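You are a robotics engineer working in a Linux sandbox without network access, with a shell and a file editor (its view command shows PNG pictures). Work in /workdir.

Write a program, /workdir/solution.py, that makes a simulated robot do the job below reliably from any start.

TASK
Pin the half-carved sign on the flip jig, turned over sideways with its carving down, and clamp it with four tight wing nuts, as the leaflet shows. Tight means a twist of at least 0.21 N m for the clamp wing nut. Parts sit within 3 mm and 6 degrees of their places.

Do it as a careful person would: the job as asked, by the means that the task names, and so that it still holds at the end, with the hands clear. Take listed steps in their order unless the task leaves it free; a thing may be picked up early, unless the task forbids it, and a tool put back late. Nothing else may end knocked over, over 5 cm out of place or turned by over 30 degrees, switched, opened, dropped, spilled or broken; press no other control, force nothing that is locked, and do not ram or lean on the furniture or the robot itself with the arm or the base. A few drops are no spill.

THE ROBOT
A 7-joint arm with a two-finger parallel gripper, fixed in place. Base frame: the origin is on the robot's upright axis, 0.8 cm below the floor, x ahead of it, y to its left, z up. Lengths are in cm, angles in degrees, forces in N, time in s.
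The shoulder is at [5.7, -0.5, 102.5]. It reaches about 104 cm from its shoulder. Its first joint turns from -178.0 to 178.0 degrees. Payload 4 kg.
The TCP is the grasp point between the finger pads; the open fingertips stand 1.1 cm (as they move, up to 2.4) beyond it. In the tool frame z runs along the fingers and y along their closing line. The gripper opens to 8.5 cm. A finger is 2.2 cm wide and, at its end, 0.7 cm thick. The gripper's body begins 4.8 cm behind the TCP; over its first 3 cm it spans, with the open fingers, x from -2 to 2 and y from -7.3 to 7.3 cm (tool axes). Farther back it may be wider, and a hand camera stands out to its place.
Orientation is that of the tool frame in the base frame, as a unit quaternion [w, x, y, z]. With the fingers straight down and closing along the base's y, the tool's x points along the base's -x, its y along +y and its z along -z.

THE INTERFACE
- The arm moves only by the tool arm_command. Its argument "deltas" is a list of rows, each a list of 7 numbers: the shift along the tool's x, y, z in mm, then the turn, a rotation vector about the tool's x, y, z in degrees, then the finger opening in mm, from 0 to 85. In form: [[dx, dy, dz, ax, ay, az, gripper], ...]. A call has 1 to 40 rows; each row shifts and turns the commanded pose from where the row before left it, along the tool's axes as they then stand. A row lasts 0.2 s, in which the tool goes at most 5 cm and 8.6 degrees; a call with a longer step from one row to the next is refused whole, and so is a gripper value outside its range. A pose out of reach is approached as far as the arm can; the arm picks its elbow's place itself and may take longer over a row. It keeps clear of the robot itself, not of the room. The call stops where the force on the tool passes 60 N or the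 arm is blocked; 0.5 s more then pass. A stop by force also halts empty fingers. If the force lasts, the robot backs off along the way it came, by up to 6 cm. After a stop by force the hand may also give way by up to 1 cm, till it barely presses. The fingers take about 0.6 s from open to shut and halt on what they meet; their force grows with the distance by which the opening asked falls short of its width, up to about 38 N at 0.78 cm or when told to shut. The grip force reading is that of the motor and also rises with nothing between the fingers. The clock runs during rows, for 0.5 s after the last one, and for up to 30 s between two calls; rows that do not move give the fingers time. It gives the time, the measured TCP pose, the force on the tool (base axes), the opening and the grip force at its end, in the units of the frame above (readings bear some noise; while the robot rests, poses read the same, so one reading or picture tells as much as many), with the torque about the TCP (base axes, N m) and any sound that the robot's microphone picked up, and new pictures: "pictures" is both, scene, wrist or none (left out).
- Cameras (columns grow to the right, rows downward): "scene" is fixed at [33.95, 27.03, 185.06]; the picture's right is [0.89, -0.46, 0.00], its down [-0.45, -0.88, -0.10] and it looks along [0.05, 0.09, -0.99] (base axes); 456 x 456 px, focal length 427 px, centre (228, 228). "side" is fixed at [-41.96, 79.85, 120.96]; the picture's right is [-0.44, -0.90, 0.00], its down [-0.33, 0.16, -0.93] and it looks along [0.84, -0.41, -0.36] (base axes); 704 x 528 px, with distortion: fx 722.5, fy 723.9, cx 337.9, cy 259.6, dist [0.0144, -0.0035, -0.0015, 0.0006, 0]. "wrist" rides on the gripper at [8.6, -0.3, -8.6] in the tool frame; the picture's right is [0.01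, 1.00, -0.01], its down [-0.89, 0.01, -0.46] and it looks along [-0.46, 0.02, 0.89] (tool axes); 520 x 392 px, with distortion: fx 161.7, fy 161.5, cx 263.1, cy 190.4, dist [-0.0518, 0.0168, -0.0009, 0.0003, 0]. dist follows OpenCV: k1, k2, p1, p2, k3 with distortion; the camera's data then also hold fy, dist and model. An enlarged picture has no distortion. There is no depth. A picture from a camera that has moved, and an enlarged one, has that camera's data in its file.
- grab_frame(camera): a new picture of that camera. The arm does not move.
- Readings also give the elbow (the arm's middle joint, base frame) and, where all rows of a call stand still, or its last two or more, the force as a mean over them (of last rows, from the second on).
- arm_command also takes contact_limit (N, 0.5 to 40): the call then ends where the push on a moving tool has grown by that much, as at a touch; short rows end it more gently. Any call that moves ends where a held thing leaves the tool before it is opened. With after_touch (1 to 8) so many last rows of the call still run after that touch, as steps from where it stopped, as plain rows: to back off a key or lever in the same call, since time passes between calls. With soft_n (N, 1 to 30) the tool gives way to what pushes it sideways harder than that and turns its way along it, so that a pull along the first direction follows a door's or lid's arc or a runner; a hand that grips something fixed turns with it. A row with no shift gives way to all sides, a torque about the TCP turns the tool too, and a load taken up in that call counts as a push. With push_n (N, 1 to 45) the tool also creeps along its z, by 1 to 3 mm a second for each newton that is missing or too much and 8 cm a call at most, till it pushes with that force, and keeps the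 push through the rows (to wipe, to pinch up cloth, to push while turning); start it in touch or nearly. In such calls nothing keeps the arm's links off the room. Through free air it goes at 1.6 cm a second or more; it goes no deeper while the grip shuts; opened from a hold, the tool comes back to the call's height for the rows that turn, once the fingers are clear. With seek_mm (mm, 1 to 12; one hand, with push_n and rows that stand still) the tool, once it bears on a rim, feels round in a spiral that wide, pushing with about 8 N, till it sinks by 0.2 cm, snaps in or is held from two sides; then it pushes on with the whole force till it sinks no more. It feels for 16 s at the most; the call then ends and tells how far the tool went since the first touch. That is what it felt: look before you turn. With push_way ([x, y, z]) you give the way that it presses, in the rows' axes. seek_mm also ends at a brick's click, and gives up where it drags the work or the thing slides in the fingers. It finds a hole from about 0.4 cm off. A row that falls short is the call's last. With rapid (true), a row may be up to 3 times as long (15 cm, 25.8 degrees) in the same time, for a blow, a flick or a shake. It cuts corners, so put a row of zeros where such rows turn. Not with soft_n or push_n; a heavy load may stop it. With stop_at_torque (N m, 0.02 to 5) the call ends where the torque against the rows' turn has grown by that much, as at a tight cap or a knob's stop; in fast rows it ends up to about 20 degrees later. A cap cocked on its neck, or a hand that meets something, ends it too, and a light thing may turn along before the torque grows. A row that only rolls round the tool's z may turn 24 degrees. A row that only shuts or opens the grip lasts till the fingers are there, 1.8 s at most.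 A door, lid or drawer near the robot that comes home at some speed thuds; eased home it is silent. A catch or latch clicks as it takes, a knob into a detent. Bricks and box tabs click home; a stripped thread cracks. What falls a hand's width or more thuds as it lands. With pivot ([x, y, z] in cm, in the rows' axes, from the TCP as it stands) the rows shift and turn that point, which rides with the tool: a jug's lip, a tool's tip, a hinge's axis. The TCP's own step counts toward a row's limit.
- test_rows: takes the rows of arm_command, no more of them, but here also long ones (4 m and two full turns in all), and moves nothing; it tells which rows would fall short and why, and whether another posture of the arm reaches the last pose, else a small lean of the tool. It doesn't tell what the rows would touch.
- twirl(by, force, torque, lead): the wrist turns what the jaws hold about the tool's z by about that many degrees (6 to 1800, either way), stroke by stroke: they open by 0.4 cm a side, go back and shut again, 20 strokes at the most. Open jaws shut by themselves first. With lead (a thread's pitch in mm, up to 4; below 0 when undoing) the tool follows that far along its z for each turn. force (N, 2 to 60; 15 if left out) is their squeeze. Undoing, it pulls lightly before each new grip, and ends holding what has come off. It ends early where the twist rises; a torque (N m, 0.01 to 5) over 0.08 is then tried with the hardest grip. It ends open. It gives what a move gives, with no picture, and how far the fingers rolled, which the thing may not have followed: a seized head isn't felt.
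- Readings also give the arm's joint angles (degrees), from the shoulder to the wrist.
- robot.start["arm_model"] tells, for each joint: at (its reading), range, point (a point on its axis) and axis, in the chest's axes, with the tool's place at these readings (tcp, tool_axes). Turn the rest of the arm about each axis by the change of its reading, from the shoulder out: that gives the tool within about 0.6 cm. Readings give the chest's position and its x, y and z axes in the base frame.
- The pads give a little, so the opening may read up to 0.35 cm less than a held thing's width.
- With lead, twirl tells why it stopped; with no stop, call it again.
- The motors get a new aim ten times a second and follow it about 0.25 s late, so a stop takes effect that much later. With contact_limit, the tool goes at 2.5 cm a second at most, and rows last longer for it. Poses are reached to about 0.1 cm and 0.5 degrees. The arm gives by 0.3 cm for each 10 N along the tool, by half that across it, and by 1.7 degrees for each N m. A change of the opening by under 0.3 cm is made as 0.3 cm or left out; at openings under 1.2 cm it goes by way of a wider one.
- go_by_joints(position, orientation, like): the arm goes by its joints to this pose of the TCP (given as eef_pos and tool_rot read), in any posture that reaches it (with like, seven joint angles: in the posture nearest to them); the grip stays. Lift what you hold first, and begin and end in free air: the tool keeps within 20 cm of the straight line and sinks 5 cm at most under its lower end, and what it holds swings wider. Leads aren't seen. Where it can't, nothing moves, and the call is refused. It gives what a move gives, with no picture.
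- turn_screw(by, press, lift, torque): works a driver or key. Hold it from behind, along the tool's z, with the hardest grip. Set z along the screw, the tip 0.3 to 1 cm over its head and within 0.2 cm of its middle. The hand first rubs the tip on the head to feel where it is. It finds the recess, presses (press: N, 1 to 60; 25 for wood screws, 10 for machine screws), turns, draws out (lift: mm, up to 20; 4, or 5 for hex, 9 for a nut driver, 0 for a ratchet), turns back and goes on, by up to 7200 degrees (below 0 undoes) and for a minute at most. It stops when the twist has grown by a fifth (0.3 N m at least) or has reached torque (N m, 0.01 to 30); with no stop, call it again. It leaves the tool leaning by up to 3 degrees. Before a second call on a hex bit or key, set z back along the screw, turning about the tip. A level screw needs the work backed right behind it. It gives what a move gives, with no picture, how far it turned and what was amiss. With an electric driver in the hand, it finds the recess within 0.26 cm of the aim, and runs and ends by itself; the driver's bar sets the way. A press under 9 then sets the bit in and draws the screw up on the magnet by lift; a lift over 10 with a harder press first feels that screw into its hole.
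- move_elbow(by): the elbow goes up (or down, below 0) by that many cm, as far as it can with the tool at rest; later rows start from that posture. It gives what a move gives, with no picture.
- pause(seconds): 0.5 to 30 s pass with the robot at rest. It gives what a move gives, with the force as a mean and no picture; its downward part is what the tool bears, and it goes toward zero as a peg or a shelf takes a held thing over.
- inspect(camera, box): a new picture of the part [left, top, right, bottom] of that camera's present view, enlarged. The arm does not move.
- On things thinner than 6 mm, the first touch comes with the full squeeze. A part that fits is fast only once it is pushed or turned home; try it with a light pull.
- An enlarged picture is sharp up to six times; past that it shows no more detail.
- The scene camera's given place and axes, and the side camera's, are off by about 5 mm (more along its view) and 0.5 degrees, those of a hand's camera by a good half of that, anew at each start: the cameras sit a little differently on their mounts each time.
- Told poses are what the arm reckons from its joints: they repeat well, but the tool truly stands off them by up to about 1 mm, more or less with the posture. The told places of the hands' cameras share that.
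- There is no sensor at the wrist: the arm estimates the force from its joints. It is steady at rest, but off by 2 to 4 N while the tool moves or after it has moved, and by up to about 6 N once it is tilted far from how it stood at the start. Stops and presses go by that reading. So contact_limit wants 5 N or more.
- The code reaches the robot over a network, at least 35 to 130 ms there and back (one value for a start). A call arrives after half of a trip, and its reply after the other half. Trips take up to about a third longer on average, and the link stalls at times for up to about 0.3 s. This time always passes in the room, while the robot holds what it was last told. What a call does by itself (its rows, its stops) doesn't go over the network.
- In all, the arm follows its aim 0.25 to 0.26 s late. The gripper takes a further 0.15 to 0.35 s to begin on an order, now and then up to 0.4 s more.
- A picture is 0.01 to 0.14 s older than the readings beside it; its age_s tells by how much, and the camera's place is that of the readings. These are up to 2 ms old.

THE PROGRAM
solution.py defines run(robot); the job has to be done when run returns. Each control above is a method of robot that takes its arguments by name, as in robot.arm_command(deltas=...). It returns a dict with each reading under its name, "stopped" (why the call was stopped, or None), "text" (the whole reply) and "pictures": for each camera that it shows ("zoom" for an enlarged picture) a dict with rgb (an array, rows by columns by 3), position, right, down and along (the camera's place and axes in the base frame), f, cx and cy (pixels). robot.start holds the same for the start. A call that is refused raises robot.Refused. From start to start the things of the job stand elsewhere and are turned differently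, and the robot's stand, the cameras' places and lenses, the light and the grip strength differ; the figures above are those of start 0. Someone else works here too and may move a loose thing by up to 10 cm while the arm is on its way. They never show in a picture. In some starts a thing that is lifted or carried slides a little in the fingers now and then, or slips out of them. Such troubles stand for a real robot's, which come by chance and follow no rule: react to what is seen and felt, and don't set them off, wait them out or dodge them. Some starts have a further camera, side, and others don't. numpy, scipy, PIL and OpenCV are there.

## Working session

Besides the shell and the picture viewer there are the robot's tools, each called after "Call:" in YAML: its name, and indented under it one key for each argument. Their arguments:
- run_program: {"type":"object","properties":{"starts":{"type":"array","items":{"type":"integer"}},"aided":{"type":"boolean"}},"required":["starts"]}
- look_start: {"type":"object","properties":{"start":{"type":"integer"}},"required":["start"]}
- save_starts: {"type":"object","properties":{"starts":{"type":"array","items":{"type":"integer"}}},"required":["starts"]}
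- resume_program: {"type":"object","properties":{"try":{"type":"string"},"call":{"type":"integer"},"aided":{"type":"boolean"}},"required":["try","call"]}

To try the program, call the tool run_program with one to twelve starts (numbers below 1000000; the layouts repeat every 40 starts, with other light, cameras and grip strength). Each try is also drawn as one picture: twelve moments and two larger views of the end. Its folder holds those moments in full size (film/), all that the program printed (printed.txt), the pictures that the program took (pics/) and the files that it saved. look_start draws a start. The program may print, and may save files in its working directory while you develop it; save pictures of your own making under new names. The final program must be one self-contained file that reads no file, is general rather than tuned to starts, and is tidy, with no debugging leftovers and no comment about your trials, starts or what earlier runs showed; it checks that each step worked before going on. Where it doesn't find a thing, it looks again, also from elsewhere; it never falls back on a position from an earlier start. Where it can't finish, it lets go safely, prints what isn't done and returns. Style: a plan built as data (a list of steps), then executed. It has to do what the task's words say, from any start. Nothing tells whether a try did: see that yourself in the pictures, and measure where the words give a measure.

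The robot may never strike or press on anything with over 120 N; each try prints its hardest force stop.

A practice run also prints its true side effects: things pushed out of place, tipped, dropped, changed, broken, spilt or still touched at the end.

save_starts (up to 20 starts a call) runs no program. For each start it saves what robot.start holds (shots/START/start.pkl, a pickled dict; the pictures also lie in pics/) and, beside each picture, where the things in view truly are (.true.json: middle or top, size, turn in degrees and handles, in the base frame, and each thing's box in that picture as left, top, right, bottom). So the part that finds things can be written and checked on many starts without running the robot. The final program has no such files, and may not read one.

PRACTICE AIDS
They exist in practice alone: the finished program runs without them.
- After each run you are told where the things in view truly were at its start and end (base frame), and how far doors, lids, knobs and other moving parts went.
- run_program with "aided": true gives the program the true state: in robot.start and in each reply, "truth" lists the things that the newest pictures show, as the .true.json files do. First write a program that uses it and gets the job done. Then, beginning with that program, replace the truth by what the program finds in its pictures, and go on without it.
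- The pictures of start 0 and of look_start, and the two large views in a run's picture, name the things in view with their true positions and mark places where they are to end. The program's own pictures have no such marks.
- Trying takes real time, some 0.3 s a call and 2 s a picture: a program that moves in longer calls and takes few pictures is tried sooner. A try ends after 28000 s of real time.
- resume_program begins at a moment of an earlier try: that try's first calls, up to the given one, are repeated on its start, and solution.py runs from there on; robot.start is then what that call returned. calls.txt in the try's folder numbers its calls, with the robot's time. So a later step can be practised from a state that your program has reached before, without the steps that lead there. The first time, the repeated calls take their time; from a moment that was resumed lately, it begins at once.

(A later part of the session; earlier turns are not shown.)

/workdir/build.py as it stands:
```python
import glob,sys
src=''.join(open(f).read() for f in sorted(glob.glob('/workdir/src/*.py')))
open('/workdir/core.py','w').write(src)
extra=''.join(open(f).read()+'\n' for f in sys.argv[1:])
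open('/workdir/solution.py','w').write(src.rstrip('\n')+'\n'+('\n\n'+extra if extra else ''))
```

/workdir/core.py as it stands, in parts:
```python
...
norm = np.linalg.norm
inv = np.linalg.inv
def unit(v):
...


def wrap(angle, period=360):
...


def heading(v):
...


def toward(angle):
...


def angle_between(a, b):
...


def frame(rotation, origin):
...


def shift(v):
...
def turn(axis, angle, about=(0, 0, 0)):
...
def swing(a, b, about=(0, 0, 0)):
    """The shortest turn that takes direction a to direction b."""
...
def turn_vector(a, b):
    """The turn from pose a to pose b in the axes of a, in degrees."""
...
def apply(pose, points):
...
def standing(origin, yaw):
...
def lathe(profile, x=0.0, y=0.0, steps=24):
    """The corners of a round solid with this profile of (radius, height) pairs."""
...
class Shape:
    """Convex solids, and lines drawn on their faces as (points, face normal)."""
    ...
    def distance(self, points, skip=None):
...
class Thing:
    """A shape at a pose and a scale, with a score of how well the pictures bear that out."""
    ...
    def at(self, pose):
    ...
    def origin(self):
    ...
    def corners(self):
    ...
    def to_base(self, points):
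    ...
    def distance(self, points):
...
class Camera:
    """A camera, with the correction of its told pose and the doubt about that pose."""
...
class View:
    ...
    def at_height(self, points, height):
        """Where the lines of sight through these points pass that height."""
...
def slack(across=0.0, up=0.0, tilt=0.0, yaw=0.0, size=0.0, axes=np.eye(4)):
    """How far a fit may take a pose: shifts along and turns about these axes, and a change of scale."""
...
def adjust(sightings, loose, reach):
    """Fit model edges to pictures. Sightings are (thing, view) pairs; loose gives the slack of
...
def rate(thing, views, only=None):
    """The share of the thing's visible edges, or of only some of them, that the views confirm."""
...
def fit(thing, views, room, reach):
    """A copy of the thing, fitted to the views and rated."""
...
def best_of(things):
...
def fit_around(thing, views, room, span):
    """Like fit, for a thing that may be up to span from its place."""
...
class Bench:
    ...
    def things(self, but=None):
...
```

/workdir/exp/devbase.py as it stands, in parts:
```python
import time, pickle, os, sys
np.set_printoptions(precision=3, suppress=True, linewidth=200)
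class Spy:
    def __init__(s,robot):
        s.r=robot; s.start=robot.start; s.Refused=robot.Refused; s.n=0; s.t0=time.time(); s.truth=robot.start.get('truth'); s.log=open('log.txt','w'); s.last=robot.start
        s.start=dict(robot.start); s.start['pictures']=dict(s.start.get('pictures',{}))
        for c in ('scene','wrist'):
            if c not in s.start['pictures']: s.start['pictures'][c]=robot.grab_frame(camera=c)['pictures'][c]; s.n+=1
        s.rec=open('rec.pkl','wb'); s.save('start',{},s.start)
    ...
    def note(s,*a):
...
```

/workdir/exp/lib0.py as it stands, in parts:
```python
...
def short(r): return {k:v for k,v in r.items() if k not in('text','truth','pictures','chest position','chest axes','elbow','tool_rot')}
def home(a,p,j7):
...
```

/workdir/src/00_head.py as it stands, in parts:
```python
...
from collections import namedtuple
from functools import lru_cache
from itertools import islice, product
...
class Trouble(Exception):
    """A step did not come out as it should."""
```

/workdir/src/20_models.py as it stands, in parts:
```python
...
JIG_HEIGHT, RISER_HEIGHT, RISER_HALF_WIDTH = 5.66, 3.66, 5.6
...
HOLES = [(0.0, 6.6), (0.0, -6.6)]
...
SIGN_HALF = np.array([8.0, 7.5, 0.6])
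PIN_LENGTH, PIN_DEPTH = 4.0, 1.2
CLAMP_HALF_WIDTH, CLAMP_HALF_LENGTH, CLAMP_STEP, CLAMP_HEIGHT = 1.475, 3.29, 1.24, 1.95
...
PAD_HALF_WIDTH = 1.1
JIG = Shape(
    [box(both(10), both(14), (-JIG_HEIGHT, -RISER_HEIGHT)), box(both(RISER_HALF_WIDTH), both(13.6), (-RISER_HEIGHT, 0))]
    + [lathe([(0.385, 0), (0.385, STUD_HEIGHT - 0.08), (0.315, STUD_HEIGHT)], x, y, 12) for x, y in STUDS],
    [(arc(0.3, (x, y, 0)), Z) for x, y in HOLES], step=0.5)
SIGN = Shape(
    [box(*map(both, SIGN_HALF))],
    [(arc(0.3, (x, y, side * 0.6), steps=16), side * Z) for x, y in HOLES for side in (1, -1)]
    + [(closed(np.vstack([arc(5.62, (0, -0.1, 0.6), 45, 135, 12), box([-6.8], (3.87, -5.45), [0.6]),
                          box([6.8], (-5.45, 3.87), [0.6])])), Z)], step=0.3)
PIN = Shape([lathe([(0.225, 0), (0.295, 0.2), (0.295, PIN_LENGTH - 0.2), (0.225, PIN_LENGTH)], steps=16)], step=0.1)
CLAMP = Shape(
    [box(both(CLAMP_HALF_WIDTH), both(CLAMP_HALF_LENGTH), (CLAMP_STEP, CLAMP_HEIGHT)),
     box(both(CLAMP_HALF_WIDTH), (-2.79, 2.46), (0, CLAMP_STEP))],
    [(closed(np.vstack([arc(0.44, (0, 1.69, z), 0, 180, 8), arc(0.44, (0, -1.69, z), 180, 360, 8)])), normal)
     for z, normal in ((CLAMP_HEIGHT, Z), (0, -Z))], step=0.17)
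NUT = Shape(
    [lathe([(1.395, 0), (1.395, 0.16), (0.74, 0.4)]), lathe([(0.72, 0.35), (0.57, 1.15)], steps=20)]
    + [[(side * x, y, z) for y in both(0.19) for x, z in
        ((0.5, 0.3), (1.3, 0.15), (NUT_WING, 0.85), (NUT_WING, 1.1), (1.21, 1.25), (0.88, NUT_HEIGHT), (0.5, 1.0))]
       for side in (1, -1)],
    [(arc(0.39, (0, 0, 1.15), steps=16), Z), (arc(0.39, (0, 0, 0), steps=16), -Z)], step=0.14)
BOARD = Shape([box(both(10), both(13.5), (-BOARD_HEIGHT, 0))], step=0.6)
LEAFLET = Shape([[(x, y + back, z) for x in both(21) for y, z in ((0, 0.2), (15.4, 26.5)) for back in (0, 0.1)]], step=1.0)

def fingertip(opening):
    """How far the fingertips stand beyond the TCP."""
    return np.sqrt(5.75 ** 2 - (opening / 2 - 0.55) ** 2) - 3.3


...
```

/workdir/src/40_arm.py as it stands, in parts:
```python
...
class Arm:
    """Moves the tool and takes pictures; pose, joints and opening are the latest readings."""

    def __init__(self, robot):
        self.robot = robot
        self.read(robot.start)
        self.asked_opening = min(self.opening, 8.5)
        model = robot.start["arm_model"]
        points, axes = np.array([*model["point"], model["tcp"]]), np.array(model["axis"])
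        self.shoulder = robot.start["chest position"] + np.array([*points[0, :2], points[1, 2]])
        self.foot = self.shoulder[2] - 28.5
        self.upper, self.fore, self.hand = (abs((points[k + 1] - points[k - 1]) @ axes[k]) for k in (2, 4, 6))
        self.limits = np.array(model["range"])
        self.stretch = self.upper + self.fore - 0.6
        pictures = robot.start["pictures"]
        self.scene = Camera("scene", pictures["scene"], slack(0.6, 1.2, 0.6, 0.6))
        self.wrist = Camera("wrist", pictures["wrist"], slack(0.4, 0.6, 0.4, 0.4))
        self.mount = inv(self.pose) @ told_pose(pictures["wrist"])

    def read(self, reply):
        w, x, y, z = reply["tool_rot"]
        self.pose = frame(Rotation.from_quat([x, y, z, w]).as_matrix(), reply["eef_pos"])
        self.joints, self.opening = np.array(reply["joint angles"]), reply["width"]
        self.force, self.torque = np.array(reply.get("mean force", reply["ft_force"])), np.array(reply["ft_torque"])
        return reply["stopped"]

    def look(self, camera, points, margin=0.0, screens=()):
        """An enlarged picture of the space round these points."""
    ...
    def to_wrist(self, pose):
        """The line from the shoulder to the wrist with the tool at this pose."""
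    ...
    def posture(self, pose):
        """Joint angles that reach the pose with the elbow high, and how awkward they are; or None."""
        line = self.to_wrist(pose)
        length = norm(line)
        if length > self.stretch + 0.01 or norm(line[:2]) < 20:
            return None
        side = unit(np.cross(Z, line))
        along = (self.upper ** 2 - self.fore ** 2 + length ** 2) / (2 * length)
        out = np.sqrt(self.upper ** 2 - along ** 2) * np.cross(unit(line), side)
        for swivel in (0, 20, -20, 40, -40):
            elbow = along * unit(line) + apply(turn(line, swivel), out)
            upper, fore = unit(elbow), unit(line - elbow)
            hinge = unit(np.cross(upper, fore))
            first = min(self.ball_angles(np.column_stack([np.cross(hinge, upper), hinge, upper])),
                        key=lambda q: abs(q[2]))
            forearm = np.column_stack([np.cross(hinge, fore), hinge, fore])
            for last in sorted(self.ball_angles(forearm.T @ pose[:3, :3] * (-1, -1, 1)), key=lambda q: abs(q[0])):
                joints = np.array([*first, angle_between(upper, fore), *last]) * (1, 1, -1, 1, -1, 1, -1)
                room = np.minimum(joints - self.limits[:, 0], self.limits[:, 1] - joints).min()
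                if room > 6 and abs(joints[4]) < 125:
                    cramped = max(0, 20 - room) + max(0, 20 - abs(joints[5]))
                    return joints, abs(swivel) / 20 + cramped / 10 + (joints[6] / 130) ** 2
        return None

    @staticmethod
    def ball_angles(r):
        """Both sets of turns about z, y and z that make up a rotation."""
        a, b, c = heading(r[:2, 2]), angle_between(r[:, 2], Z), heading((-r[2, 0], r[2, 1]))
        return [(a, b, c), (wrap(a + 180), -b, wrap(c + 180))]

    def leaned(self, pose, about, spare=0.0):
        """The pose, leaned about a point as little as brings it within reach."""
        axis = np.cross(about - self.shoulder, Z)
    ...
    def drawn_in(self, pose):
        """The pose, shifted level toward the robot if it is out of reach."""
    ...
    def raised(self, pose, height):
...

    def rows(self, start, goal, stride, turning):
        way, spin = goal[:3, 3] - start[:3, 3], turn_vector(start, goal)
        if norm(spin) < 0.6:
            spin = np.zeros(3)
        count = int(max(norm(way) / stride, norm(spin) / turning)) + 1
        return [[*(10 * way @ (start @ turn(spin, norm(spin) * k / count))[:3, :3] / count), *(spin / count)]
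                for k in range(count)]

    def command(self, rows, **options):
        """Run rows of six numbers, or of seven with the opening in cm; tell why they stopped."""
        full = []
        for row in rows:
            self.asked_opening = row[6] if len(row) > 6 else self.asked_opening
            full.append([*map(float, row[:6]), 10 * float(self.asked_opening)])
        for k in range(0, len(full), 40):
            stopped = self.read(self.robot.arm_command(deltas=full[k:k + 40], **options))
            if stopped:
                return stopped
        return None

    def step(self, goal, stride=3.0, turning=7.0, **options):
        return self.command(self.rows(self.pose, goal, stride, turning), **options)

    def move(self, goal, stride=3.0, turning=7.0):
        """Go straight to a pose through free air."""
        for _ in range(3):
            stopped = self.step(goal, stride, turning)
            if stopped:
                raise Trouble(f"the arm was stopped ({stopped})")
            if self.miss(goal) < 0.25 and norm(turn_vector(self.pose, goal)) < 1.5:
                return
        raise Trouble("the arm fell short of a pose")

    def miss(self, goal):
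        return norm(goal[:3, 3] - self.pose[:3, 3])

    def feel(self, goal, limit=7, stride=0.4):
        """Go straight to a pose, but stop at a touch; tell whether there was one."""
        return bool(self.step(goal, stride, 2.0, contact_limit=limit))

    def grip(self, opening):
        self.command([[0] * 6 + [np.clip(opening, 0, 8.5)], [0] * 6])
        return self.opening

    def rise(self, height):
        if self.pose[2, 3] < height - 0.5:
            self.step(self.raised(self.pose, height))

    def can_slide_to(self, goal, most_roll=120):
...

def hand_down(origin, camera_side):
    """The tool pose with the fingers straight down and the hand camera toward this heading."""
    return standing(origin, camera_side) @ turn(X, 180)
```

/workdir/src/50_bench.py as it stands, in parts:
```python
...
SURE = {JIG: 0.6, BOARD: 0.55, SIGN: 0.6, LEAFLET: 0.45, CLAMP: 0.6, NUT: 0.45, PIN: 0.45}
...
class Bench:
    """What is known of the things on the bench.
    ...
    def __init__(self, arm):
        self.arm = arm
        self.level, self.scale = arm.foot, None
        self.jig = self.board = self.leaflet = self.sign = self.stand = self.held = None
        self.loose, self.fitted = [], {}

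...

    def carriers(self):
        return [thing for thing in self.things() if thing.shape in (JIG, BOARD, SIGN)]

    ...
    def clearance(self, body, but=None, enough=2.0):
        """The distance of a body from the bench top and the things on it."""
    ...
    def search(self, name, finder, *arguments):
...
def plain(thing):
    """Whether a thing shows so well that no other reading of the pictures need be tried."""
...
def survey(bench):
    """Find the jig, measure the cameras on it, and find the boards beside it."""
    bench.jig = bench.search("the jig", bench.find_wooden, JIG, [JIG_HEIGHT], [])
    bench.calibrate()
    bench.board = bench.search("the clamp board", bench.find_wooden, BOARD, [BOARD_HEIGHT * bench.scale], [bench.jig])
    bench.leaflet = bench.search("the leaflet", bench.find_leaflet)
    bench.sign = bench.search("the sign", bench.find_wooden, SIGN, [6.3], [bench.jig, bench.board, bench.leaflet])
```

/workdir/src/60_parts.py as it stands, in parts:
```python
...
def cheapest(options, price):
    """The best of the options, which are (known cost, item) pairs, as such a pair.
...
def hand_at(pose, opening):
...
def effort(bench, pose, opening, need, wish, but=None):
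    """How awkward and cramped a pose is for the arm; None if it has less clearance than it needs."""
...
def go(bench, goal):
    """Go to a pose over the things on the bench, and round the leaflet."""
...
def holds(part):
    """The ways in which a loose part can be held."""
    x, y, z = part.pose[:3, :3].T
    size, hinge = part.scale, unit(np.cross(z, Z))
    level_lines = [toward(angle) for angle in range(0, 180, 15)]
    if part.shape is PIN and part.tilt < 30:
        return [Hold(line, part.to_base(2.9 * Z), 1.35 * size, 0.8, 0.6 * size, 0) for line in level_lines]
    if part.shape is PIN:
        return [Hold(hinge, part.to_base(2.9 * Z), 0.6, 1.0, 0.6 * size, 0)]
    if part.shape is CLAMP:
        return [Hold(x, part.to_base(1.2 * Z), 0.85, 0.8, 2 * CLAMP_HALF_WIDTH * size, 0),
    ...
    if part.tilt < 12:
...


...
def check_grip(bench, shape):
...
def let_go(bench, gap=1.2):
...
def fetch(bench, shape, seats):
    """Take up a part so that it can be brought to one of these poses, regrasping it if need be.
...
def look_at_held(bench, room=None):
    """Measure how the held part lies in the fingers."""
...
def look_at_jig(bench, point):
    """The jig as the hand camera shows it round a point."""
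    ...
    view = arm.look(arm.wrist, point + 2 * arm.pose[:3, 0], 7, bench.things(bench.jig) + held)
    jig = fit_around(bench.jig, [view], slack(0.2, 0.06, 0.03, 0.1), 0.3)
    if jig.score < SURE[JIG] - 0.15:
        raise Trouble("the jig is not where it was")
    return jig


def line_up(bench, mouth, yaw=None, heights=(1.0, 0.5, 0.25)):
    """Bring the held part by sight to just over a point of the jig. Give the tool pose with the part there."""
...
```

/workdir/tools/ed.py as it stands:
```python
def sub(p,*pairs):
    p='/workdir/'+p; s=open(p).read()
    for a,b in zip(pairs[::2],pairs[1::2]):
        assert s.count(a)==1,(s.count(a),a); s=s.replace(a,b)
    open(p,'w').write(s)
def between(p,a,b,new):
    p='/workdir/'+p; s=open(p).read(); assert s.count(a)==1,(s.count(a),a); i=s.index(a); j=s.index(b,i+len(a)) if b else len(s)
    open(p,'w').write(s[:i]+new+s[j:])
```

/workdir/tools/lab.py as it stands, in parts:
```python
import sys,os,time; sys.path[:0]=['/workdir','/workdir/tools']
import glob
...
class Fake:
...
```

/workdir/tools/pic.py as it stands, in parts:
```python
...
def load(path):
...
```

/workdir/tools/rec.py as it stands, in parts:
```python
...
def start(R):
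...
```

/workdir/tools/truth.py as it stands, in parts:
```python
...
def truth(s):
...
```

```bash
cd /workdir && python3 - <<'E'
import sys; sys.path.append('tools')
from ed import *
sub('src/40_arm.py',
'''    """Moves the tool and takes pictures; pose, joints and opening are the latest readings."""
''','''    """Moves the tool and takes pictures.

    Pose, joints and opening are the latest readings; aim is where the motors are taken to pull the tool.
    """
''',
"        self.asked_opening = min(self.opening, 8.5)\n","        self.aim, self.asked_opening = self.pose, min(self.opening, 8.5)\n",
"    def read(self, reply):\n","    def read(self, reply):\n",
)
between('src/40_arm.py',"            for last in sorted(self.ball_angles","    @staticmethod",'''            last = self.ball_angles(forearm.T @ pose[:3, :3] * (-1, -1, 1))[0]
            joints = np.array([*first, angle_between(upper, fore), *last]) * (1, 1, -1, 1, -1, 1, -1)
            room = np.minimum(joints - self.limits[:, 0], self.limits[:, 1] - joints).min()
            if room > 6 and joints[5] > 12:
                cramped = max(0, 20 - room) + max(0, 25 - joints[5])
                return joints, abs(swivel) / 20 + cramped / 10 + (joints[6] / 130) ** 2
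        return None

''')
between('src/40_arm.py',"    def rows(self, start","def hand_down",'''    def command(self, rows, **options):
        """Run rows of six numbers, or of seven with the opening in cm; tell why they stopped."""
        for first in range(0, len(rows), 40):
            deltas = []
            for row in rows[first:first + 40]:
                self.asked_opening = row[6] if len(row) > 6 else self.asked_opening
                self.aim = self.aim @ shift(row[:3]) @ turn(row[3:6], norm(row[3:6]))
                deltas.append((np.array([*row[:6], self.asked_opening]) * (10, 10, 10, 1, 1, 1, 10)).tolist())
            stopped = self.read(self.robot.arm_command(deltas=deltas, **options))
            self.aim = between(self.aim, self.pose, 0.35 if self.is_at(self.aim) and not stopped else 1)
            if stopped:
                return stopped
        return None

    def step(self, goal, stride=3.0, turning=7.0, **options):
        """Go straight toward a pose, by at most stride cm and turning degrees a row."""
        way, spin = goal[:3, 3] - self.aim[:3, 3], turn_vector(self.aim, goal)
        count = int(max(norm(way) / stride, norm(spin) / turning)) + 1
        return self.command([[*(way @ (self.aim @ turn(spin, norm(spin) * k / count))[:3, :3] / count), *(spin / count)]
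                             for k in range(count)], **options)

    def miss(self, goal):
        return norm(goal[:3, 3] - self.pose[:3, 3])

    def is_at(self, goal):
        return self.miss(goal) < 0.25 and norm(turn_vector(self.pose, goal)) < 1.2

    def move(self, goal, stride=3.0, turning=7.0):
        """Go straight to a pose through free air."""
        for _ in range(3):
            stopped = self.step(goal, stride, turning)
            if stopped:
                raise Trouble(f"the arm was stopped ({stopped})")
            if self.is_at(goal):
                return
        raise Trouble("the arm fell short of a pose")

    def settle(self, goal, marks):
        """Creep to a pose until these points of the tool frame are closely where that pose puts them."""
        for tolerance in np.linspace(0.05, 0.1, 10):
            self.step(goal, 0.5, 3.0)
            if norm((apply(goal, marks) - apply(self.pose, marks)) * (1, 1, 0.5), axis=1).max() < tolerance:
                return

    def feel(self, goal, limit=7, stride=0.4):
        """Go straight to a pose, but stop at a touch; tell whether there was one."""
        return bool(self.step(goal, stride, 2.0, contact_limit=limit))

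    def press(self, force, **options):
        """Push along the tool with this force, giving way to what pushes it aside."""
        aside = (self.force @ self.pose[:3, :3])[:2]
        give = 0.02 * max(0, norm(aside) - 2) * unit(aside)
        self.command([[*give, 0, 0, 0, 0]] + [[0] * 6] * 7, push_n=force, **options)

    def press_down_to(self, height):
        """Push ever harder until the tool has sunk to a height, then ease off; tell how far it falls short."""
        for force in (10, 20, 30, 38, 45, 45):
            self.press(force)
            if self.pose[2, 3] < height:
                break
        if force > 10:
            self.press(force / 2)
            self.press(6)
        return self.pose[2, 3] - height

    def grip(self, opening, rows=1):
        """Bring the fingers to an opening, over so many rows."""
        openings = np.linspace(self.opening, opening, rows + 1)[1:].clip(0, 8.5)
        self.command([[0] * 6 + [width] for width in openings] + [[0] * 6])

    def rise(self, height):
        if self.pose[2, 3] < height - 0.5:
            self.step(self.raised(self.aim, height))

    def can_slide_to(self, goal, most_roll=120):
        """Whether a straight move gets to a pose in its good posture."""
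        found = self.posture(goal)
        if found is None:
            return False
        change = np.abs(found[0] - self.joints)
        sweep = abs(wrap(heading(self.to_wrist(goal)) - heading(self.to_wrist(self.pose))))
        return self.joints[5] > 10 and sweep < 60 and change[2] < 55 and change[4] < 80 and change[6] < most_roll

    def swing_to(self, goal, splits=2):
        """Go to a pose in free air, in a good posture."""
        found = self.posture(goal)
        if found is None or self.can_slide_to(goal, 90):
            return self.move(goal)
        if self.can_slide_to(goal, 360):
            self.step(self.aim @ turn(Z, (self.joints[6] - found[0][6]) / 2), turning=8.5)
            return self.move(goal)
        x, y, z, w = map(float, Rotation.from_matrix(goal[:3, :3]).as_quat())
        self.rise(goal[2, 3] + 5)
        try:
            self.read(self.robot.go_by_joints(position=self.raised(goal, goal[2, 3] + 5)[:3, 3].tolist(),
                                              orientation=[w, x, y, z], like=found[0].tolist()))
            self.aim = self.pose
        except self.robot.Refused:
            if splits:
                sweep = wrap(heading(self.to_wrist(goal)) - heading(self.to_wrist(self.pose)))
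                halfway = turn(Z, sweep / 2, self.shoulder) @ between(self.pose, turn(Z, -sweep, self.shoulder) @ goal, 0.5)
                self.swing_to(self.drawn_in(halfway), splits - 1)
                self.swing_to(goal, splits - 1)
        self.move(goal)

    def travel(self, goal, height):
        """Go to a pose by way of a safe height."""
        self.rise(height)
        self.swing_to(self.raised(goal, height))
        if not self.is_at(goal):
            self.move(goal)


''')
sub('src/20_models.py',"PIN_LENGTH, PIN_DEPTH = 4.0, 1.2","PIN_LENGTH, PIN_DEPTH = 4.0, 1.4",
'''

def fingertip(opening):''','''

def stand_shape(height):
    """The room that the battens under the sign and their board may take up."""
    return Shape([lathe([(12, 0), (12, 1.8)], steps=12), lathe([(6.5, 0), (6.5, height)], steps=12)], step=2.0)


def fingertip(opening):''')
sub('src/60_parts.py',"part.to_base(2.9 * Z), 1.35 * size, 0.8","part.to_base(2.9 * Z), 1.15 * size, 0.8")
between('src/60_parts.py',"def line_up(",None,'''def line_up(bench, mouth, yaw=None):
    """Bring the held part by sight to just over a point of the jig. Give the tool pose with the part there."""
    arm = bench.arm
    look_at_held(bench)
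    jig = look_at_jig(bench, bench.jig.to_base(mouth))
    part = arm.pose @ bench.held.pose
    attitude = swing(part[:3, 2], Z) @ part if yaw is None else jig.pose @ turn(Z, yaw)
    pose = arm.leaned(frame(attitude[:3, :3], jig.to_base(mouth)) @ inv(bench.held.pose), jig.to_base(mouth))
    arm.step(shift(0.7 * Z) @ pose, 0.5, 3.0)
    arm.settle(shift(0.25 * Z) @ pose, [bench.held.origin])
    return pose


''')
sub('src/60_parts.py','''        raise Trouble("the jig is not where it was")
    return jig''','''        raise Trouble("the jig is not where it was")
    bench.move_jig(jig)
    return jig''',"slack(0.2, 0.06, 0.03, 0.1), 0.3)","slack(0.3, 0.06, 0.03, 1), 0.6)")
sub('src/50_bench.py',"    def carriers(self):",'''    def move_jig(self, seen):
        """Take the jig, with all that is on it, to stand where it was seen."""
        change = standing([*seen.origin[:2], self.jig.origin[2]], heading(seen.pose[:3, 0])) @ inv(self.jig.pose)
        for thing in (self.jig, *self.fitted.values()):
            thing.pose = change @ thing.pose

    def carriers(self):''')
E
cat > src/65_pins.py <<'E'
# ---------------------------------------------------------------- pins

def press_home(bench, top, most):
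    """Press with the shut fingertips on what stands up to most cm over a point.
    Tell how far it still stands over that point."""
    arm = bench.arm
    arm.grip(0)

    def price(side):
        pose = arm.leaned(hand_down(top + fingertip(0) * Z, side), top, 0.5)
        cost = effort(bench, shift(0.5 * Z) @ pose, 0, 0.2, 0.3)
        return cost is not None and (cost + norm(turn_vector(arm.pose, pose)) / 90, pose)

    _, pose = cheapest([(0, side) for side in range(0, 360, 15)], price)
    if pose is None:
        raise Trouble("there is no room to press a part home")
    go(bench, shift((most + 0.4) * Z) @ pose)
    if not arm.feel(shift(-0.8 * Z) @ pose, stride=0.25):
        raise Trouble("the fingertips don't feel the part")
    proud = arm.press_down_to(pose[2, 3] + 0.08) + 0.08
    arm.step(arm.raised(arm.aim, arm.aim[2, 3] + 3))
    return proud


def insert_pin(bench, hole):
    arm, mouth = bench.arm, (*hole, 0)
    seats = [bench.jig.place(mouth) @ turn(Z, yaw) for yaw in range(0, 360, 15)]
    go(bench, shift(2 * Z) @ fetch(bench, PIN, seats))
    for seek in ({}, {"seek_mm": 2}, {"seek_mm": 3}):
        pose = line_up(bench, mouth)
        arm.command([[0] * 6] * 10, push_n=14, **seek)
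        if arm.pose[2, 3] < pose[2, 3] - 0.12:
            break
        arm.move(shift(2 * Z) @ pose)
    else:
        raise Trouble("a pin doesn't find its hole")
    arm.press_down_to(pose[2, 3] - PIN_DEPTH * bench.scale + 0.05)
    let_go(bench)
    bench.fitted[PIN, hole] = Thing(PIN, bench.jig.place((*hole, -PIN_DEPTH)), bench.scale)


def fit_pin(bench, hole):
    """Put a pin into a hole of the jig and press it home."""
    if (PIN, hole) not in bench.fitted:
        insert_pin(bench, hole)
    proud = press_home(bench, bench.fitted[PIN, hole].to_base(PIN_LENGTH * Z), PIN_DEPTH)
    if abs(proud) > 0.22:
        raise Trouble("a pin isn't home in its hole")
    return proud


E
cat > src/70_sign.py <<'E'
# ---------------------------------------------------------------- the sign

def sign_seat(jig):
    return jig.place(SIGN_HALF[2] * Z) @ turn(Y, 180)


def sign_grasps(scale):
    """Tool poses, in the sign's frame, that hold a corner by its faces where it will overhang the jig's riser."""
    grasps = []
    for x, y, up, slant in product((1, -1), (1, -1), (1, -1), (45, 35, 55, 65, 25, 75)):
        inward = -toward(90 - slant) * (x, y, 0)
        edge = RISER_HALF_WIDTH * scale + 0.35 + PAD_HALF_WIDTH * abs(inward[1])
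        tcp = np.array([x * edge, y * 5.2 * scale, 0]) - fingertip(1.2) * inward
        grasps.append((abs(slant - 47) / 15, frame(np.column_stack([np.cross(up * Z, inward), up * Z, inward]), tcp)))
    return grasps


def level_approach(bench, pose):
    """The cost of sliding the level hand onto or off the sign at this pose, with the pose and
    opening for it; the hand is lifted as far as its knuckles need. None if there is no room."""
    arm = bench.arm
    if not all(arm.posture(arm.raised(pose @ shift(-3.5 * Z), height)) for height in (0, bench.safe_height + 5)):
        return None
    for lift in (0, 0.3, 0.6, 0.9, 1.2, 1.5):
        lifted, opening = shift(lift * Z) @ pose, 2 * (SIGN_HALF[2] * bench.scale + lift + 0.45)
        cost = effort(bench, lifted, opening, 0.25, 0.3, bench.sign)
        if cost is not None and bench.clearance(hand_at(lifted @ shift(-3.5 * Z), opening), bench.sign, 0.3) > 0.25:
            return cost + lift, (lifted, opening)
    return None


def plan_sign(bench):
    """How to take the sign from its battens: the grasp and, if that grasp won't do for the jig,
    by how much to turn the sign on the battens so that a better one can follow."""
    sign, grasps = bench.sign, sign_grasps(bench.scale)

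    @lru_cache(maxsize=None)
    def at_stand(k, angle):
        found = level_approach(bench, turn(Z, angle, sign.origin) @ sign.pose @ grasps[k][1])
        return found[0] if found else np.inf

    at_jig = {k: cost + 2 * found[0] for k, (cost, grasp) in enumerate(grasps)
              if (found := level_approach(bench, sign_seat(bench.jig) @ grasp))}
    if not at_jig:
        raise Trouble("there is no room to bring the sign to the jig")
    direct = min(at_jig, key=lambda k: at_jig[k] + at_stand(k, 0))
    if at_stand(direct, 0) < np.inf:
        return grasps[direct][1], None
    angles = range(-170, 181, 10)
    then = {angle: min(cost + at_stand(k, angle) for k, cost in at_jig.items()) for angle in angles}
    then = {angle: min(then[angle], *(10 + then[other] + abs(wrap(angle - other)) / 5 for other in angles))
            for angle in angles}
    _, best = cheapest([(cost + at_stand(k, 0) + then[angle] + abs(angle) / 90, (k, angle))
                        for (k, (cost, _)), angle in product(enumerate(grasps), angles)],
                       lambda option: (at_stand(*option), option))
    if best is None:
        raise Trouble("there is no room to take hold of the sign")
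    return grasps[best[0]][1], best[1]


def sign_views(bench, points, screens=()):
    return [bench.arm.look(camera, points, 1.5, screens) for camera in (bench.arm.scene, bench.arm.wrist)]


def measure_sign(bench):
    """Measure the sign on its battens with both cameras."""
    views = sign_views(bench, bench.sign.corners)
    guesses = [bench.sign.at(frame(bench.sign.pose[:3, :3], views[0].at_height(bench.sign.origin, bench.level + height)))
               for height in (5.9, 6.35, 6.8)]
    sign = best_of(fit_around(guess, views, slack(0.5, 0.5, 0.1, 3), 0.8) for guess in guesses)
    if sign.score < SURE[SIGN] - 0.1:
        bench.sign = None
        raise Trouble("the sign is not where it was seen")
    bench.lay_sign(sign)


def approach_sign(bench):
    """Bring the level hand before the corner by which the sign is to be taken."""
    for height in (7, 0.5):
        grasp, angle = plan_sign(bench)
        pose, opening = level_approach(bench, bench.sign.pose @ grasp)[1]
        bench.arm.grip(opening)
        go(bench, shift(height * Z) @ pose @ shift(-3.5 * Z))
        if height > 1:
            measure_sign(bench)
    return pose, angle


def take_sign(bench):
    """Lift the sign off its battens; give the angle by which it has to be turned there, if any."""
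    arm = bench.arm
    pose, angle = approach_sign(bench)
    if arm.feel(pose @ shift(-3.5 * Z), stride=0.2) or arm.feel(pose) and arm.miss(pose) > 0.4:
        arm.step(arm.aim @ shift(-3.5 * Z))
        raise Trouble("the hand met something on its way to the sign")
    arm.grip(1.5, rows=int(arm.opening / 0.6))
    arm.grip(0)
    check_grip(bench, SIGN)
    held = inv(arm.pose) @ bench.sign.pose
    bench.held, bench.sign = bench.sign.at(shift(-held[1, 3] * Y) @ held), None
    arm.move(shift(4 * Z) @ arm.aim, stride=0.8)
    return angle


def look_at_sign(bench):
    """Measure how the sign lies in the fingers, and where the jig stands, with both cameras."""
    arm, jig = bench.arm, bench.jig.at(bench.jig.pose)
    check_grip(bench, SIGN)
    sign = bench.held.at(arm.pose @ bench.held.pose)
    over_jig = norm((sign.origin - jig.origin)[:2]) < 8
    views = sign_views(bench, np.vstack([sign.corners, jig.corners]) if over_jig else sign.corners)
    views[1].camera = own = Camera("wrist", arm.wrist.lens, slack(0.15, 0.15, 0.3, 0.3))
    own.fix = arm.wrist.fix
    room, pads = slack(0.5, 0.2, 1, 3), apply(arm.pose, 1.4 * Z)
    found = fit(sign, views, room, 0.35)
    if not plain(found):
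        found = best_of([found] + [fit_around(sign.at(turn(Z, angle, pads) @ sign.pose), views, room, 0.8)
                                   for angle in range(-24, 25, 4)])
    if over_jig:
        jig_views = [copy(view) for view in views]
        for view in jig_views:
            view.screens = [*view.screens, found]
        jig = fit_around(jig, jig_views[:1], slack(0.3, 0, 0, 1), 0.6)
        adjust([(found, view) for view in views] + [(jig, view) for view in jig_views],
               {found: room, jig: slack(0.3, 0, 0, 1), own: own.doubt}, 0.2)
        DEBUG('jig', [rate(jig, [v]) for v in jig_views], jig.origin - bench.jig.origin)
        if rate(jig, jig_views) < SURE[JIG] - 0.2:
            raise Trouble("the jig is not where it was")
        bench.move_jig(jig)
    else:
        adjust([(found, view) for view in views], {found: room, own: own.doubt}, 0.2)
    DEBUG('sign', [rate(found, [v]) for v in views], 'moved', (found.origin - sign.origin) @ arm.pose[:3, :3], turn_vector(sign.pose, found.pose), 'cam', own.fix[:3, 3] - arm.wrist.fix[:3, 3], turn_vector(arm.wrist.fix, own.fix))
    if rate(found, views) < SURE[SIGN] - 0.15:
        raise Trouble("the sign doesn't lie in the fingers as it should")
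    bench.held = found.at(inv(arm.pose) @ found.pose)


def carry_sign(bench, goal, height):
    """Carry the sign, by way of a height, to where the tool has this pose; roll it over on the way if need be."""
    arm = bench.arm
    if arm.pose[2, 1] * goal[2, 1] < 0:
        sweep = np.abs(bench.held.corners[:, 0]).max()
        arm.move(arm.raised(arm.aim, bench.level + 8 + sweep), stride=2)
        way = np.sign(arm.joints[6])
        arm.command([[0, 0, 0, 0, 0, way * angle] for angle in [2, 4] + [6] * 28 + [4, 2]])
        check_grip(bench, SIGN)
    for pose in (arm.raised(arm.aim, height), arm.raised(goal, height), goal):
        if not arm.is_at(pose):
            arm.move(pose, stride=2, turning=5)
    check_grip(bench, SIGN)


def release_sign(bench, opening):
    arm = bench.arm
    arm.grip(opening, rows=int(opening / 0.7))
    bench.held = None
    arm.step(arm.aim @ shift(-3.5 * Z), stride=0.6)
    arm.rise(bench.safe_height)


def rest_sign(bench, angle):
    """Lay the sign back on its battens, turned by about this angle."""
    arm = bench.arm

    def lying(angle):
        pose = turn(Z, angle) @ arm.pose @ bench.held.pose
        return frame((swing(pose[:3, 2], Z * np.sign(pose[2, 2])) @ pose)[:3, :3], bench.rest)

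    def price(angle):
        pose = lying(angle) @ inv(bench.held.pose)
        found = level_approach(bench, pose)
        return found and (0.1 * found[0], (lying(angle), *found[1]))

    _, best = cheapest([(abs(off), angle + off) for off in range(-90, 91, 5)], price)
    if best is None:
        raise Trouble("there is no room to lay the sign down")
    place, pose, opening = best
    near = norm((apply(arm.pose, bench.held.origin) - bench.rest)[:2]) < 5
    if near:
        arm.move(shift(4 * Z) @ turn(Z, -angle / 2, bench.rest) @ pose, stride=2, turning=5)
    carry_sign(bench, shift(1.5 * Z) @ pose, pose[2, 3] + 4 if near else bench.safe_height)
    arm.feel(pose, stride=0.25)
    bench.sign = bench.held.at(place)
    release_sign(bench, opening)


def thread_sign(bench):
    """Lower the held sign onto the pins and let go of it."""
    arm, size = bench.arm, bench.scale
    pin_tops = (PIN_LENGTH - PIN_DEPTH) * size
    carry_sign(bench, shift((pin_tops + 1.5) * Z) @ sign_seat(bench.jig) @ inv(bench.held.pose), bench.safe_height)
    for height in (0.8, 0.3, 0.25):
        look_at_sign(bench)
        pose = sign_seat(bench.jig) @ inv(bench.held.pose)
        DEBUG('togo', apply(pose, bench.held.to_base([(*h, 0) for h in HOLES])) - apply(arm.pose, bench.held.to_base([(*h, 0) for h in HOLES])))
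        arm.settle(shift((pin_tops + height) * Z) @ pose, bench.held.to_base([(*hole, 0) for hole in HOLES]))
    return pose


E
python3 - <<'E'
import sys; sys.path.append('/workdir/tools')
from ed import *
sub('src/00_head.py',"from functools","from copy import copy\nfrom functools")
sub('src/50_bench.py',"self.sign = self.stand = self.held = None","self.sign = self.stand = self.rest = self.held = None",
"    def carriers(self):",'''    def lay_sign(self, sign):
        """Take the sign to lie on its battens."""
        height = sign.origin[2] - SIGN_HALF[2] * self.scale - self.level
        self.sign, self.rest = sign, sign.origin
        self.stand = Thing(stand_shape(height), shift([*sign.origin[:2], self.level]))

    def carriers(self):''',
'''    bench.sign = bench.search("the sign", bench.find_wooden, SIGN, [6.3], [bench.jig, bench.board, bench.leaflet])''',
'''    bench.lay_sign(bench.search("the sign", bench.find_wooden, SIGN, [6.3], [bench.jig, bench.board, bench.leaflet]))''')
E
cat >> tools/lab.py <<'E'
def DEBUG(*a): print('#',*a)
def truebench(st):
    import pickle
    from truth import truth
    T=truth(st); T2=truth(st+40 if st<40 else st-40); g=lambda n:[t for t in T if t['name']==n] or [t for t in T2 if t['name']==n]
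    b=Bench(Arm(Fake(pickle.load(open(f'/workdir/shots/{st}/start.pkl','rb')))))
    J=g('flip jig')[0]; s=b.scale=J['size'][1]/28; b.level=J['foot_top_z'][0]
    b.jig=Thing(JIG,standing([*J['centre'][:2],b.level+JIG_HEIGHT*s],J['yaw']),s)
    def mk(sh,t,sc=s,dy=0):
        th=Thing(sh,standing(np.zeros(3),t['yaw']+dy),sc); th.pose=shift(t['centre']-th.middle)@th.pose; return th
    b.board=mk(BOARD,g('clamp board')[0]); b.lay_sign(mk(SIGN,g('half-carved sign')[0]))
    if g('leaflet'): b.leaflet=mk(LEAFLET,g('leaflet')[0],1)
    b.loose=[mk(CLAMP,t,s,180) for t in g('toe clamp')]+[mk(NUT,t) for t in g('clamp wing nut')]
    return b
E
cat > /tmp/t.py <<'E'
exec(open('/workdir/tools/lab.py').read())
for st in range(20):
    b=truebench(st); t=time.time(); o=f'{st:2d} '
    for h in HOLES: b.fitted[PIN,h]=Thing(PIN,b.jig.place((*h,-PIN_DEPTH)),b.scale)
    try:
      for k in range(4):
        g,ang=plan_sign(b); c,(p,w)=level_approach(b,b.sign.pose@g)
        o+=f"[phi={wrap(heading(p[:3,2])-heading(p[:3,3]-b.arm.shoulder)):.0f} c={c:.1f} w={w:.1f} turn={ang}] "
        if ang is None: break
        b.sign=b.sign.at(turn(Z,ang,b.sign.origin)@b.sign.pose)
      c,(p,w)=level_approach(b,sign_seat(b.jig)@g)
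      o+=f"place slant={angle_between(np.abs(g[:3,2]),Y):.0f} c={c:.1f} lift={p[2,3]-sign_seat(b.jig)[2,3]:.1f} cam={p[2,1]:.0f} q={b.arm.posture(p)[0].round()}"
    except Trouble as e: o+=str(e)
    print(o,f'{time.time()-t:.1f}s')
E
python3 /tmp/t.py
```

```text
 0 [phi=10 c=2.2 w=3.3 turn=None] place slant=55 c=1.6 lift=0.3 cam=-1 q=[ 95.  82.  -0.  66.  74. 100. 121.] 0.2s
 1 [phi=-41 c=1.2 w=4.0 turn=-10] [phi=-42 c=1.5 w=4.0 turn=None] place slant=45 c=0.9 lift=0.3 cam=-1 q=[103.  76.  -0. 100.  73.  91.  94.] 1.1sTraceback (most recent call last):
  File "/tmp/t.py", line 3, in <module>
    b=truebench(st); t=time.time(); o=f'{st:2d} '
  File "<string>", line 77, in truebench
IndexError: list index out of range
```

```bash
cd /workdir && python3 - <<'E'
import sys; sys.path.append('/workdir/tools')
from ed import *
sub('tools/lab.py',"b.board=mk(BOARD,g('clamp board')[0]);","b.board=mk(BOARD,g('clamp board')[0]) if g('clamp board') else None;")
sub('src/70_sign.py','''    if not all(arm.posture(arm.raised(pose @ shift(-3.5 * Z), height)) for height in (0, bench.safe_height + 5)):
        return None
''','''    postures = (arm.posture(arm.raised(pose @ shift(-3.5 * Z), height)) for height in (0, bench.safe_height + 5))
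    if not all(posture and posture[0][4] > 0 for posture in postures):
        return None
''')
E
python3 /tmp/t.py
```

```text
 0 [phi=-11 c=1.9 w=3.9 turn=-20] [phi=-24 c=1.5 w=3.3 turn=None] place slant=45 c=0.7 lift=0.3 cam=1 q=[ 97.  79.  -0.  80.  80.  94. -69.] 0.6s
 1 [phi=-41 c=1.2 w=4.0 turn=-10] [phi=-42 c=1.5 w=4.0 turn=None] place slant=45 c=0.9 lift=0.3 cam=-1 q=[103.  76.  -0. 100.  73.  91.  94.] 0.6s
 2 there is no room to bring the sign to the jig 0.1s
 3 [phi=-5 c=3.4 w=4.5 turn=-60] [phi=-33 c=1.6 w=4.5 turn=-30] [phi=-4 c=3.7 w=4.5 turn=-40] [phi=-19 c=1.6 w=4.5 turn=None] place slant=55 c=1.2 lift=0.6 cam=1 q=[ 84.  78.  -0.  88.  87.  91. -76.] 2.1s
 4 [phi=-79 c=1.6 w=4.0 turn=None] place slant=65 c=1.6 lift=-0.0 cam=-1 q=[ 92.  81.  -0.  70.  62. 105. 115.] 0.1sTraceback (most recent call last):
  File "/tmp/t.py", line 11, in <module>
    c,(p,w)=level_approach(b,sign_seat(b.jig)@g)
    ^^^^^^^
TypeError: cannot unpack non-iterable NoneType object
```

```bash
cd /workdir && cat > /tmp/t3.py <<'E'
exec(open('/workdir/tools/lab.py').read())
def why(b,pose):
    f=level_approach(b,pose)
    if f: return str(int(round((f[1][0][2,3]-pose[2,3])/.3)))
    a=b.arm; P=[a.posture(a.raised(pose@shift(-3.5*Z),h)) for h in (0,b.safe_height+5)]+[a.posture(pose)]
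    for k,p in enumerate(P):
        if not p: return 'pqr'[k]
        if p[0][4]<=0: return '-'
    body=hand_at(shift(1.5*Z)@pose,5.2); pts=body.to_base(np.vstack([body.shape.points,body.shape.corners]))
    t=min(b.things(b.sign),key=lambda t:min(t.distance(pts).min(),body.distance(t.corners).min()))
    return 'S' if t is b.stand else 'J' if t is b.jig else 'x'
for st in range(20):
    b=truebench(st); G=sign_grasps(b.scale); o=f'{st:2d} '
    for up in (0,6):
        g=G[up][1]; p=b.sign.pose@g; az=heading(b.sign.origin-b.arm.shoulder)
        o+=''.join(why(b,turn(Z,az+phi-heading(p[:3,2]),b.sign.origin)@p) for phi in range(20,-160,-10))+' '
    o+='| '
    for c in range(8):
        s=''.join(why(b,sign_seat(b.jig)@G[c*6+k][1]) for k in (4,1,0,2,3,5))
        if set(s)-set('pqr-'): o+=s+' '
    print(o)
E
python3 /tmp/t3.py
```

```text
 0 --q222222rrppppppp --q222222rrppppppp | JJ111p JJ111p 
 1 -pppq333333ppppppp -pppq333333ppppppp | JJ11SS JJ55SS 
 2 -pppq333333ppppppp -pppq333333ppppppp | SSSSSp SSSSSp 
 3 --q444444rrppppppp --q444444rrppppppp | JJ4222 JJ4222 
 4 --pq333333rppppppp --pq333333rppppppp | JJ0000 JJ004S 
 5 -pppq00000pppppppp -pppq00000pppppppp | JJ00SS JJSSSS 
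 6 --pq000000rppppppp --pq000000rppppppp | JJJ3SS JJSSSS 
 7 --p2222222rppppppp --p2222222rppppppp | pqJ444 pqJ444 
 8 --pq333333qppppppp --pq333333qppppppp | JJ11Sp JJ55Sp 
 9 --pq222222rppppppp --pq222222rppppppp | JJ22Sp JJSSSp 
10 ppppq333333ppppppp ppppq333333ppppppp | JJ42SS JJSSSS 
11 ppppq333333ppppppp ppppq333333ppppppp | JJ1SSS JJ5SSS 
12 -pppq22222pppppppp -pppq22222pppppppp | pq1111 pq111S 
13 -pppq22222pppppppp -pppq22222pppppppp | JJJ222 JJJ22S 
14 -pppq333333ppppppp -pppq333333ppppppp | JJ111q SS441q 
15 -pppq44444pppppppp -pppq44444pppppppp | JJJSSS JJJSSS 
16 ppppp111111ppppppp ppppp111111ppppppp | JSSSSp SSSSSp 
17 ppppq444444ppppppp ppppq444444ppppppp | JJJJSS JJSSSS 
18 --pq000000rppppppp --pq000000rppppppp | JJJ333 JJJ33J 
19 ppppq000000ppppppp ppppq000000ppppppp | JSSSSp JSSSSp 
```

```bash
cd /workdir && cat > exp/t_mast.py <<'E'
def run(robot):
    r=Spy(robot); a=Arm(r)
    a.travel(hand_down(a.shoulder+62*toward(85)-8*Z,85),100)
    def rows(n,d):
        out=[]; p=a.pose
        for k in range(n):
            q=turn(Z,d,a.shoulder)@p; e=inv(p)@q; out.append([*map(float,e[:3,3]*10),*map(float,turn_vector(p,q)),80]); p=q
        return out
    x=r.test_rows(deltas=rows(30,2.5)); r.note('#',x['text'][:700])
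    for k in range(22):
        x=r.arm_command(deltas=rows(1,2.5),contact_limit=6); a.read(x)
        if x['stopped'] or any('reach' in k for k in x): r.note('#',x['text'][-400:]); break
    r.grab_frame(camera='scene')
E
sed -i 's/^import time, pickle, os, sys/import time, pickle, os, sys\nSPY=[]\ndef DEBUG(*a): SPY[0].note("#",*[np.round(x,2) if isinstance(x,(list,float,np.ndarray)) else x for x in a])/; s/s.r=robot; s.start=robot.start;/SPY.append(s); s.r=robot; s.start=robot.start;/' exp/devbase.py; python3 build.py exp/devbase.py exp/t_mast.py
```

```text
(no output)
```

Call:
run_program:
  starts: [19]
  aided: true

```text
start 19: the program ran to its end; ended at 42 s after 24 calls; force stops 0; side effects: none; picture: runs/015_start19/film.png
truly, at the start (base frame, cm): flip jig middle [28.9, 46.0, 77.9], turned 137.0 degrees; half-carved sign middle [4.8, 55.2, 80.4], turned 71.0 degrees; dowel pin middle [40.2, 25.8, 76.2], turned 17.0 degrees; dowel pin middle [48.0, 20.7, 76.2], turned 85.0 degrees; toe clamp middle [52.4, 39.5, 76.4], turned -18.0 degrees; toe clamp middle [56.6, 17.2, 74.6], turned -42.0 degrees; toe clamp middle [54.8, 49.8, 74.6], turned -128.0 degrees; toe clamp middle [52.0, 27.9, 76.4], turned 92.0 degrees; clamp wing nut middle [39.9, 22.6, 76.0], turned 84.0 degrees; clamp wing nut middle [35.4, 25.3, 76.0], turned -151.0 degrees; clamp wing nut middle [63.1, 27.5, 74.3], turned -122.0 degrees; clamp wing nut middle [60.3, 33.5, 76.0], turned -127.0 degrees; clamp board middle [50.0, 32.3, 74.5], turned -33.0 degrees
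truly, at the end (base frame, cm): flip jig middle [28.9, 46.0, 77.9], turned 137.0 degrees; half-carved sign middle [4.8, 55.2, 80.4], turned 71.0 degrees; dowel pin middle [40.2, 25.8, 76.2], turned 17.0 degrees; dowel pin middle [48.0, 20.7, 76.2], turned 85.0 degrees; toe clamp middle [52.4, 39.5, 76.4], turned -18.0 degrees; toe clamp middle [56.6, 17.2, 74.6], turned -42.0 degrees; toe clamp middle [54.8, 49.8, 74.6], turned -128.0 degrees; toe clamp middle [52.0, 27.9, 76.4], turned 92.0 degrees; clamp wing nut middle [39.9, 22.6, 76.0], turned 84.0 degrees; clamp wing nut middle [35.4, 25.3, 76.0], turned -151.0 degrees; clamp wing nut middle [63.1, 27.5, 74.3], turned -122.0 degrees; clamp wing nut middle [60.3, 33.5, 76.0], turned -127.0 degrees; batten board middle [5.6, 56.5, 76.7], turned -45.0 degrees
```

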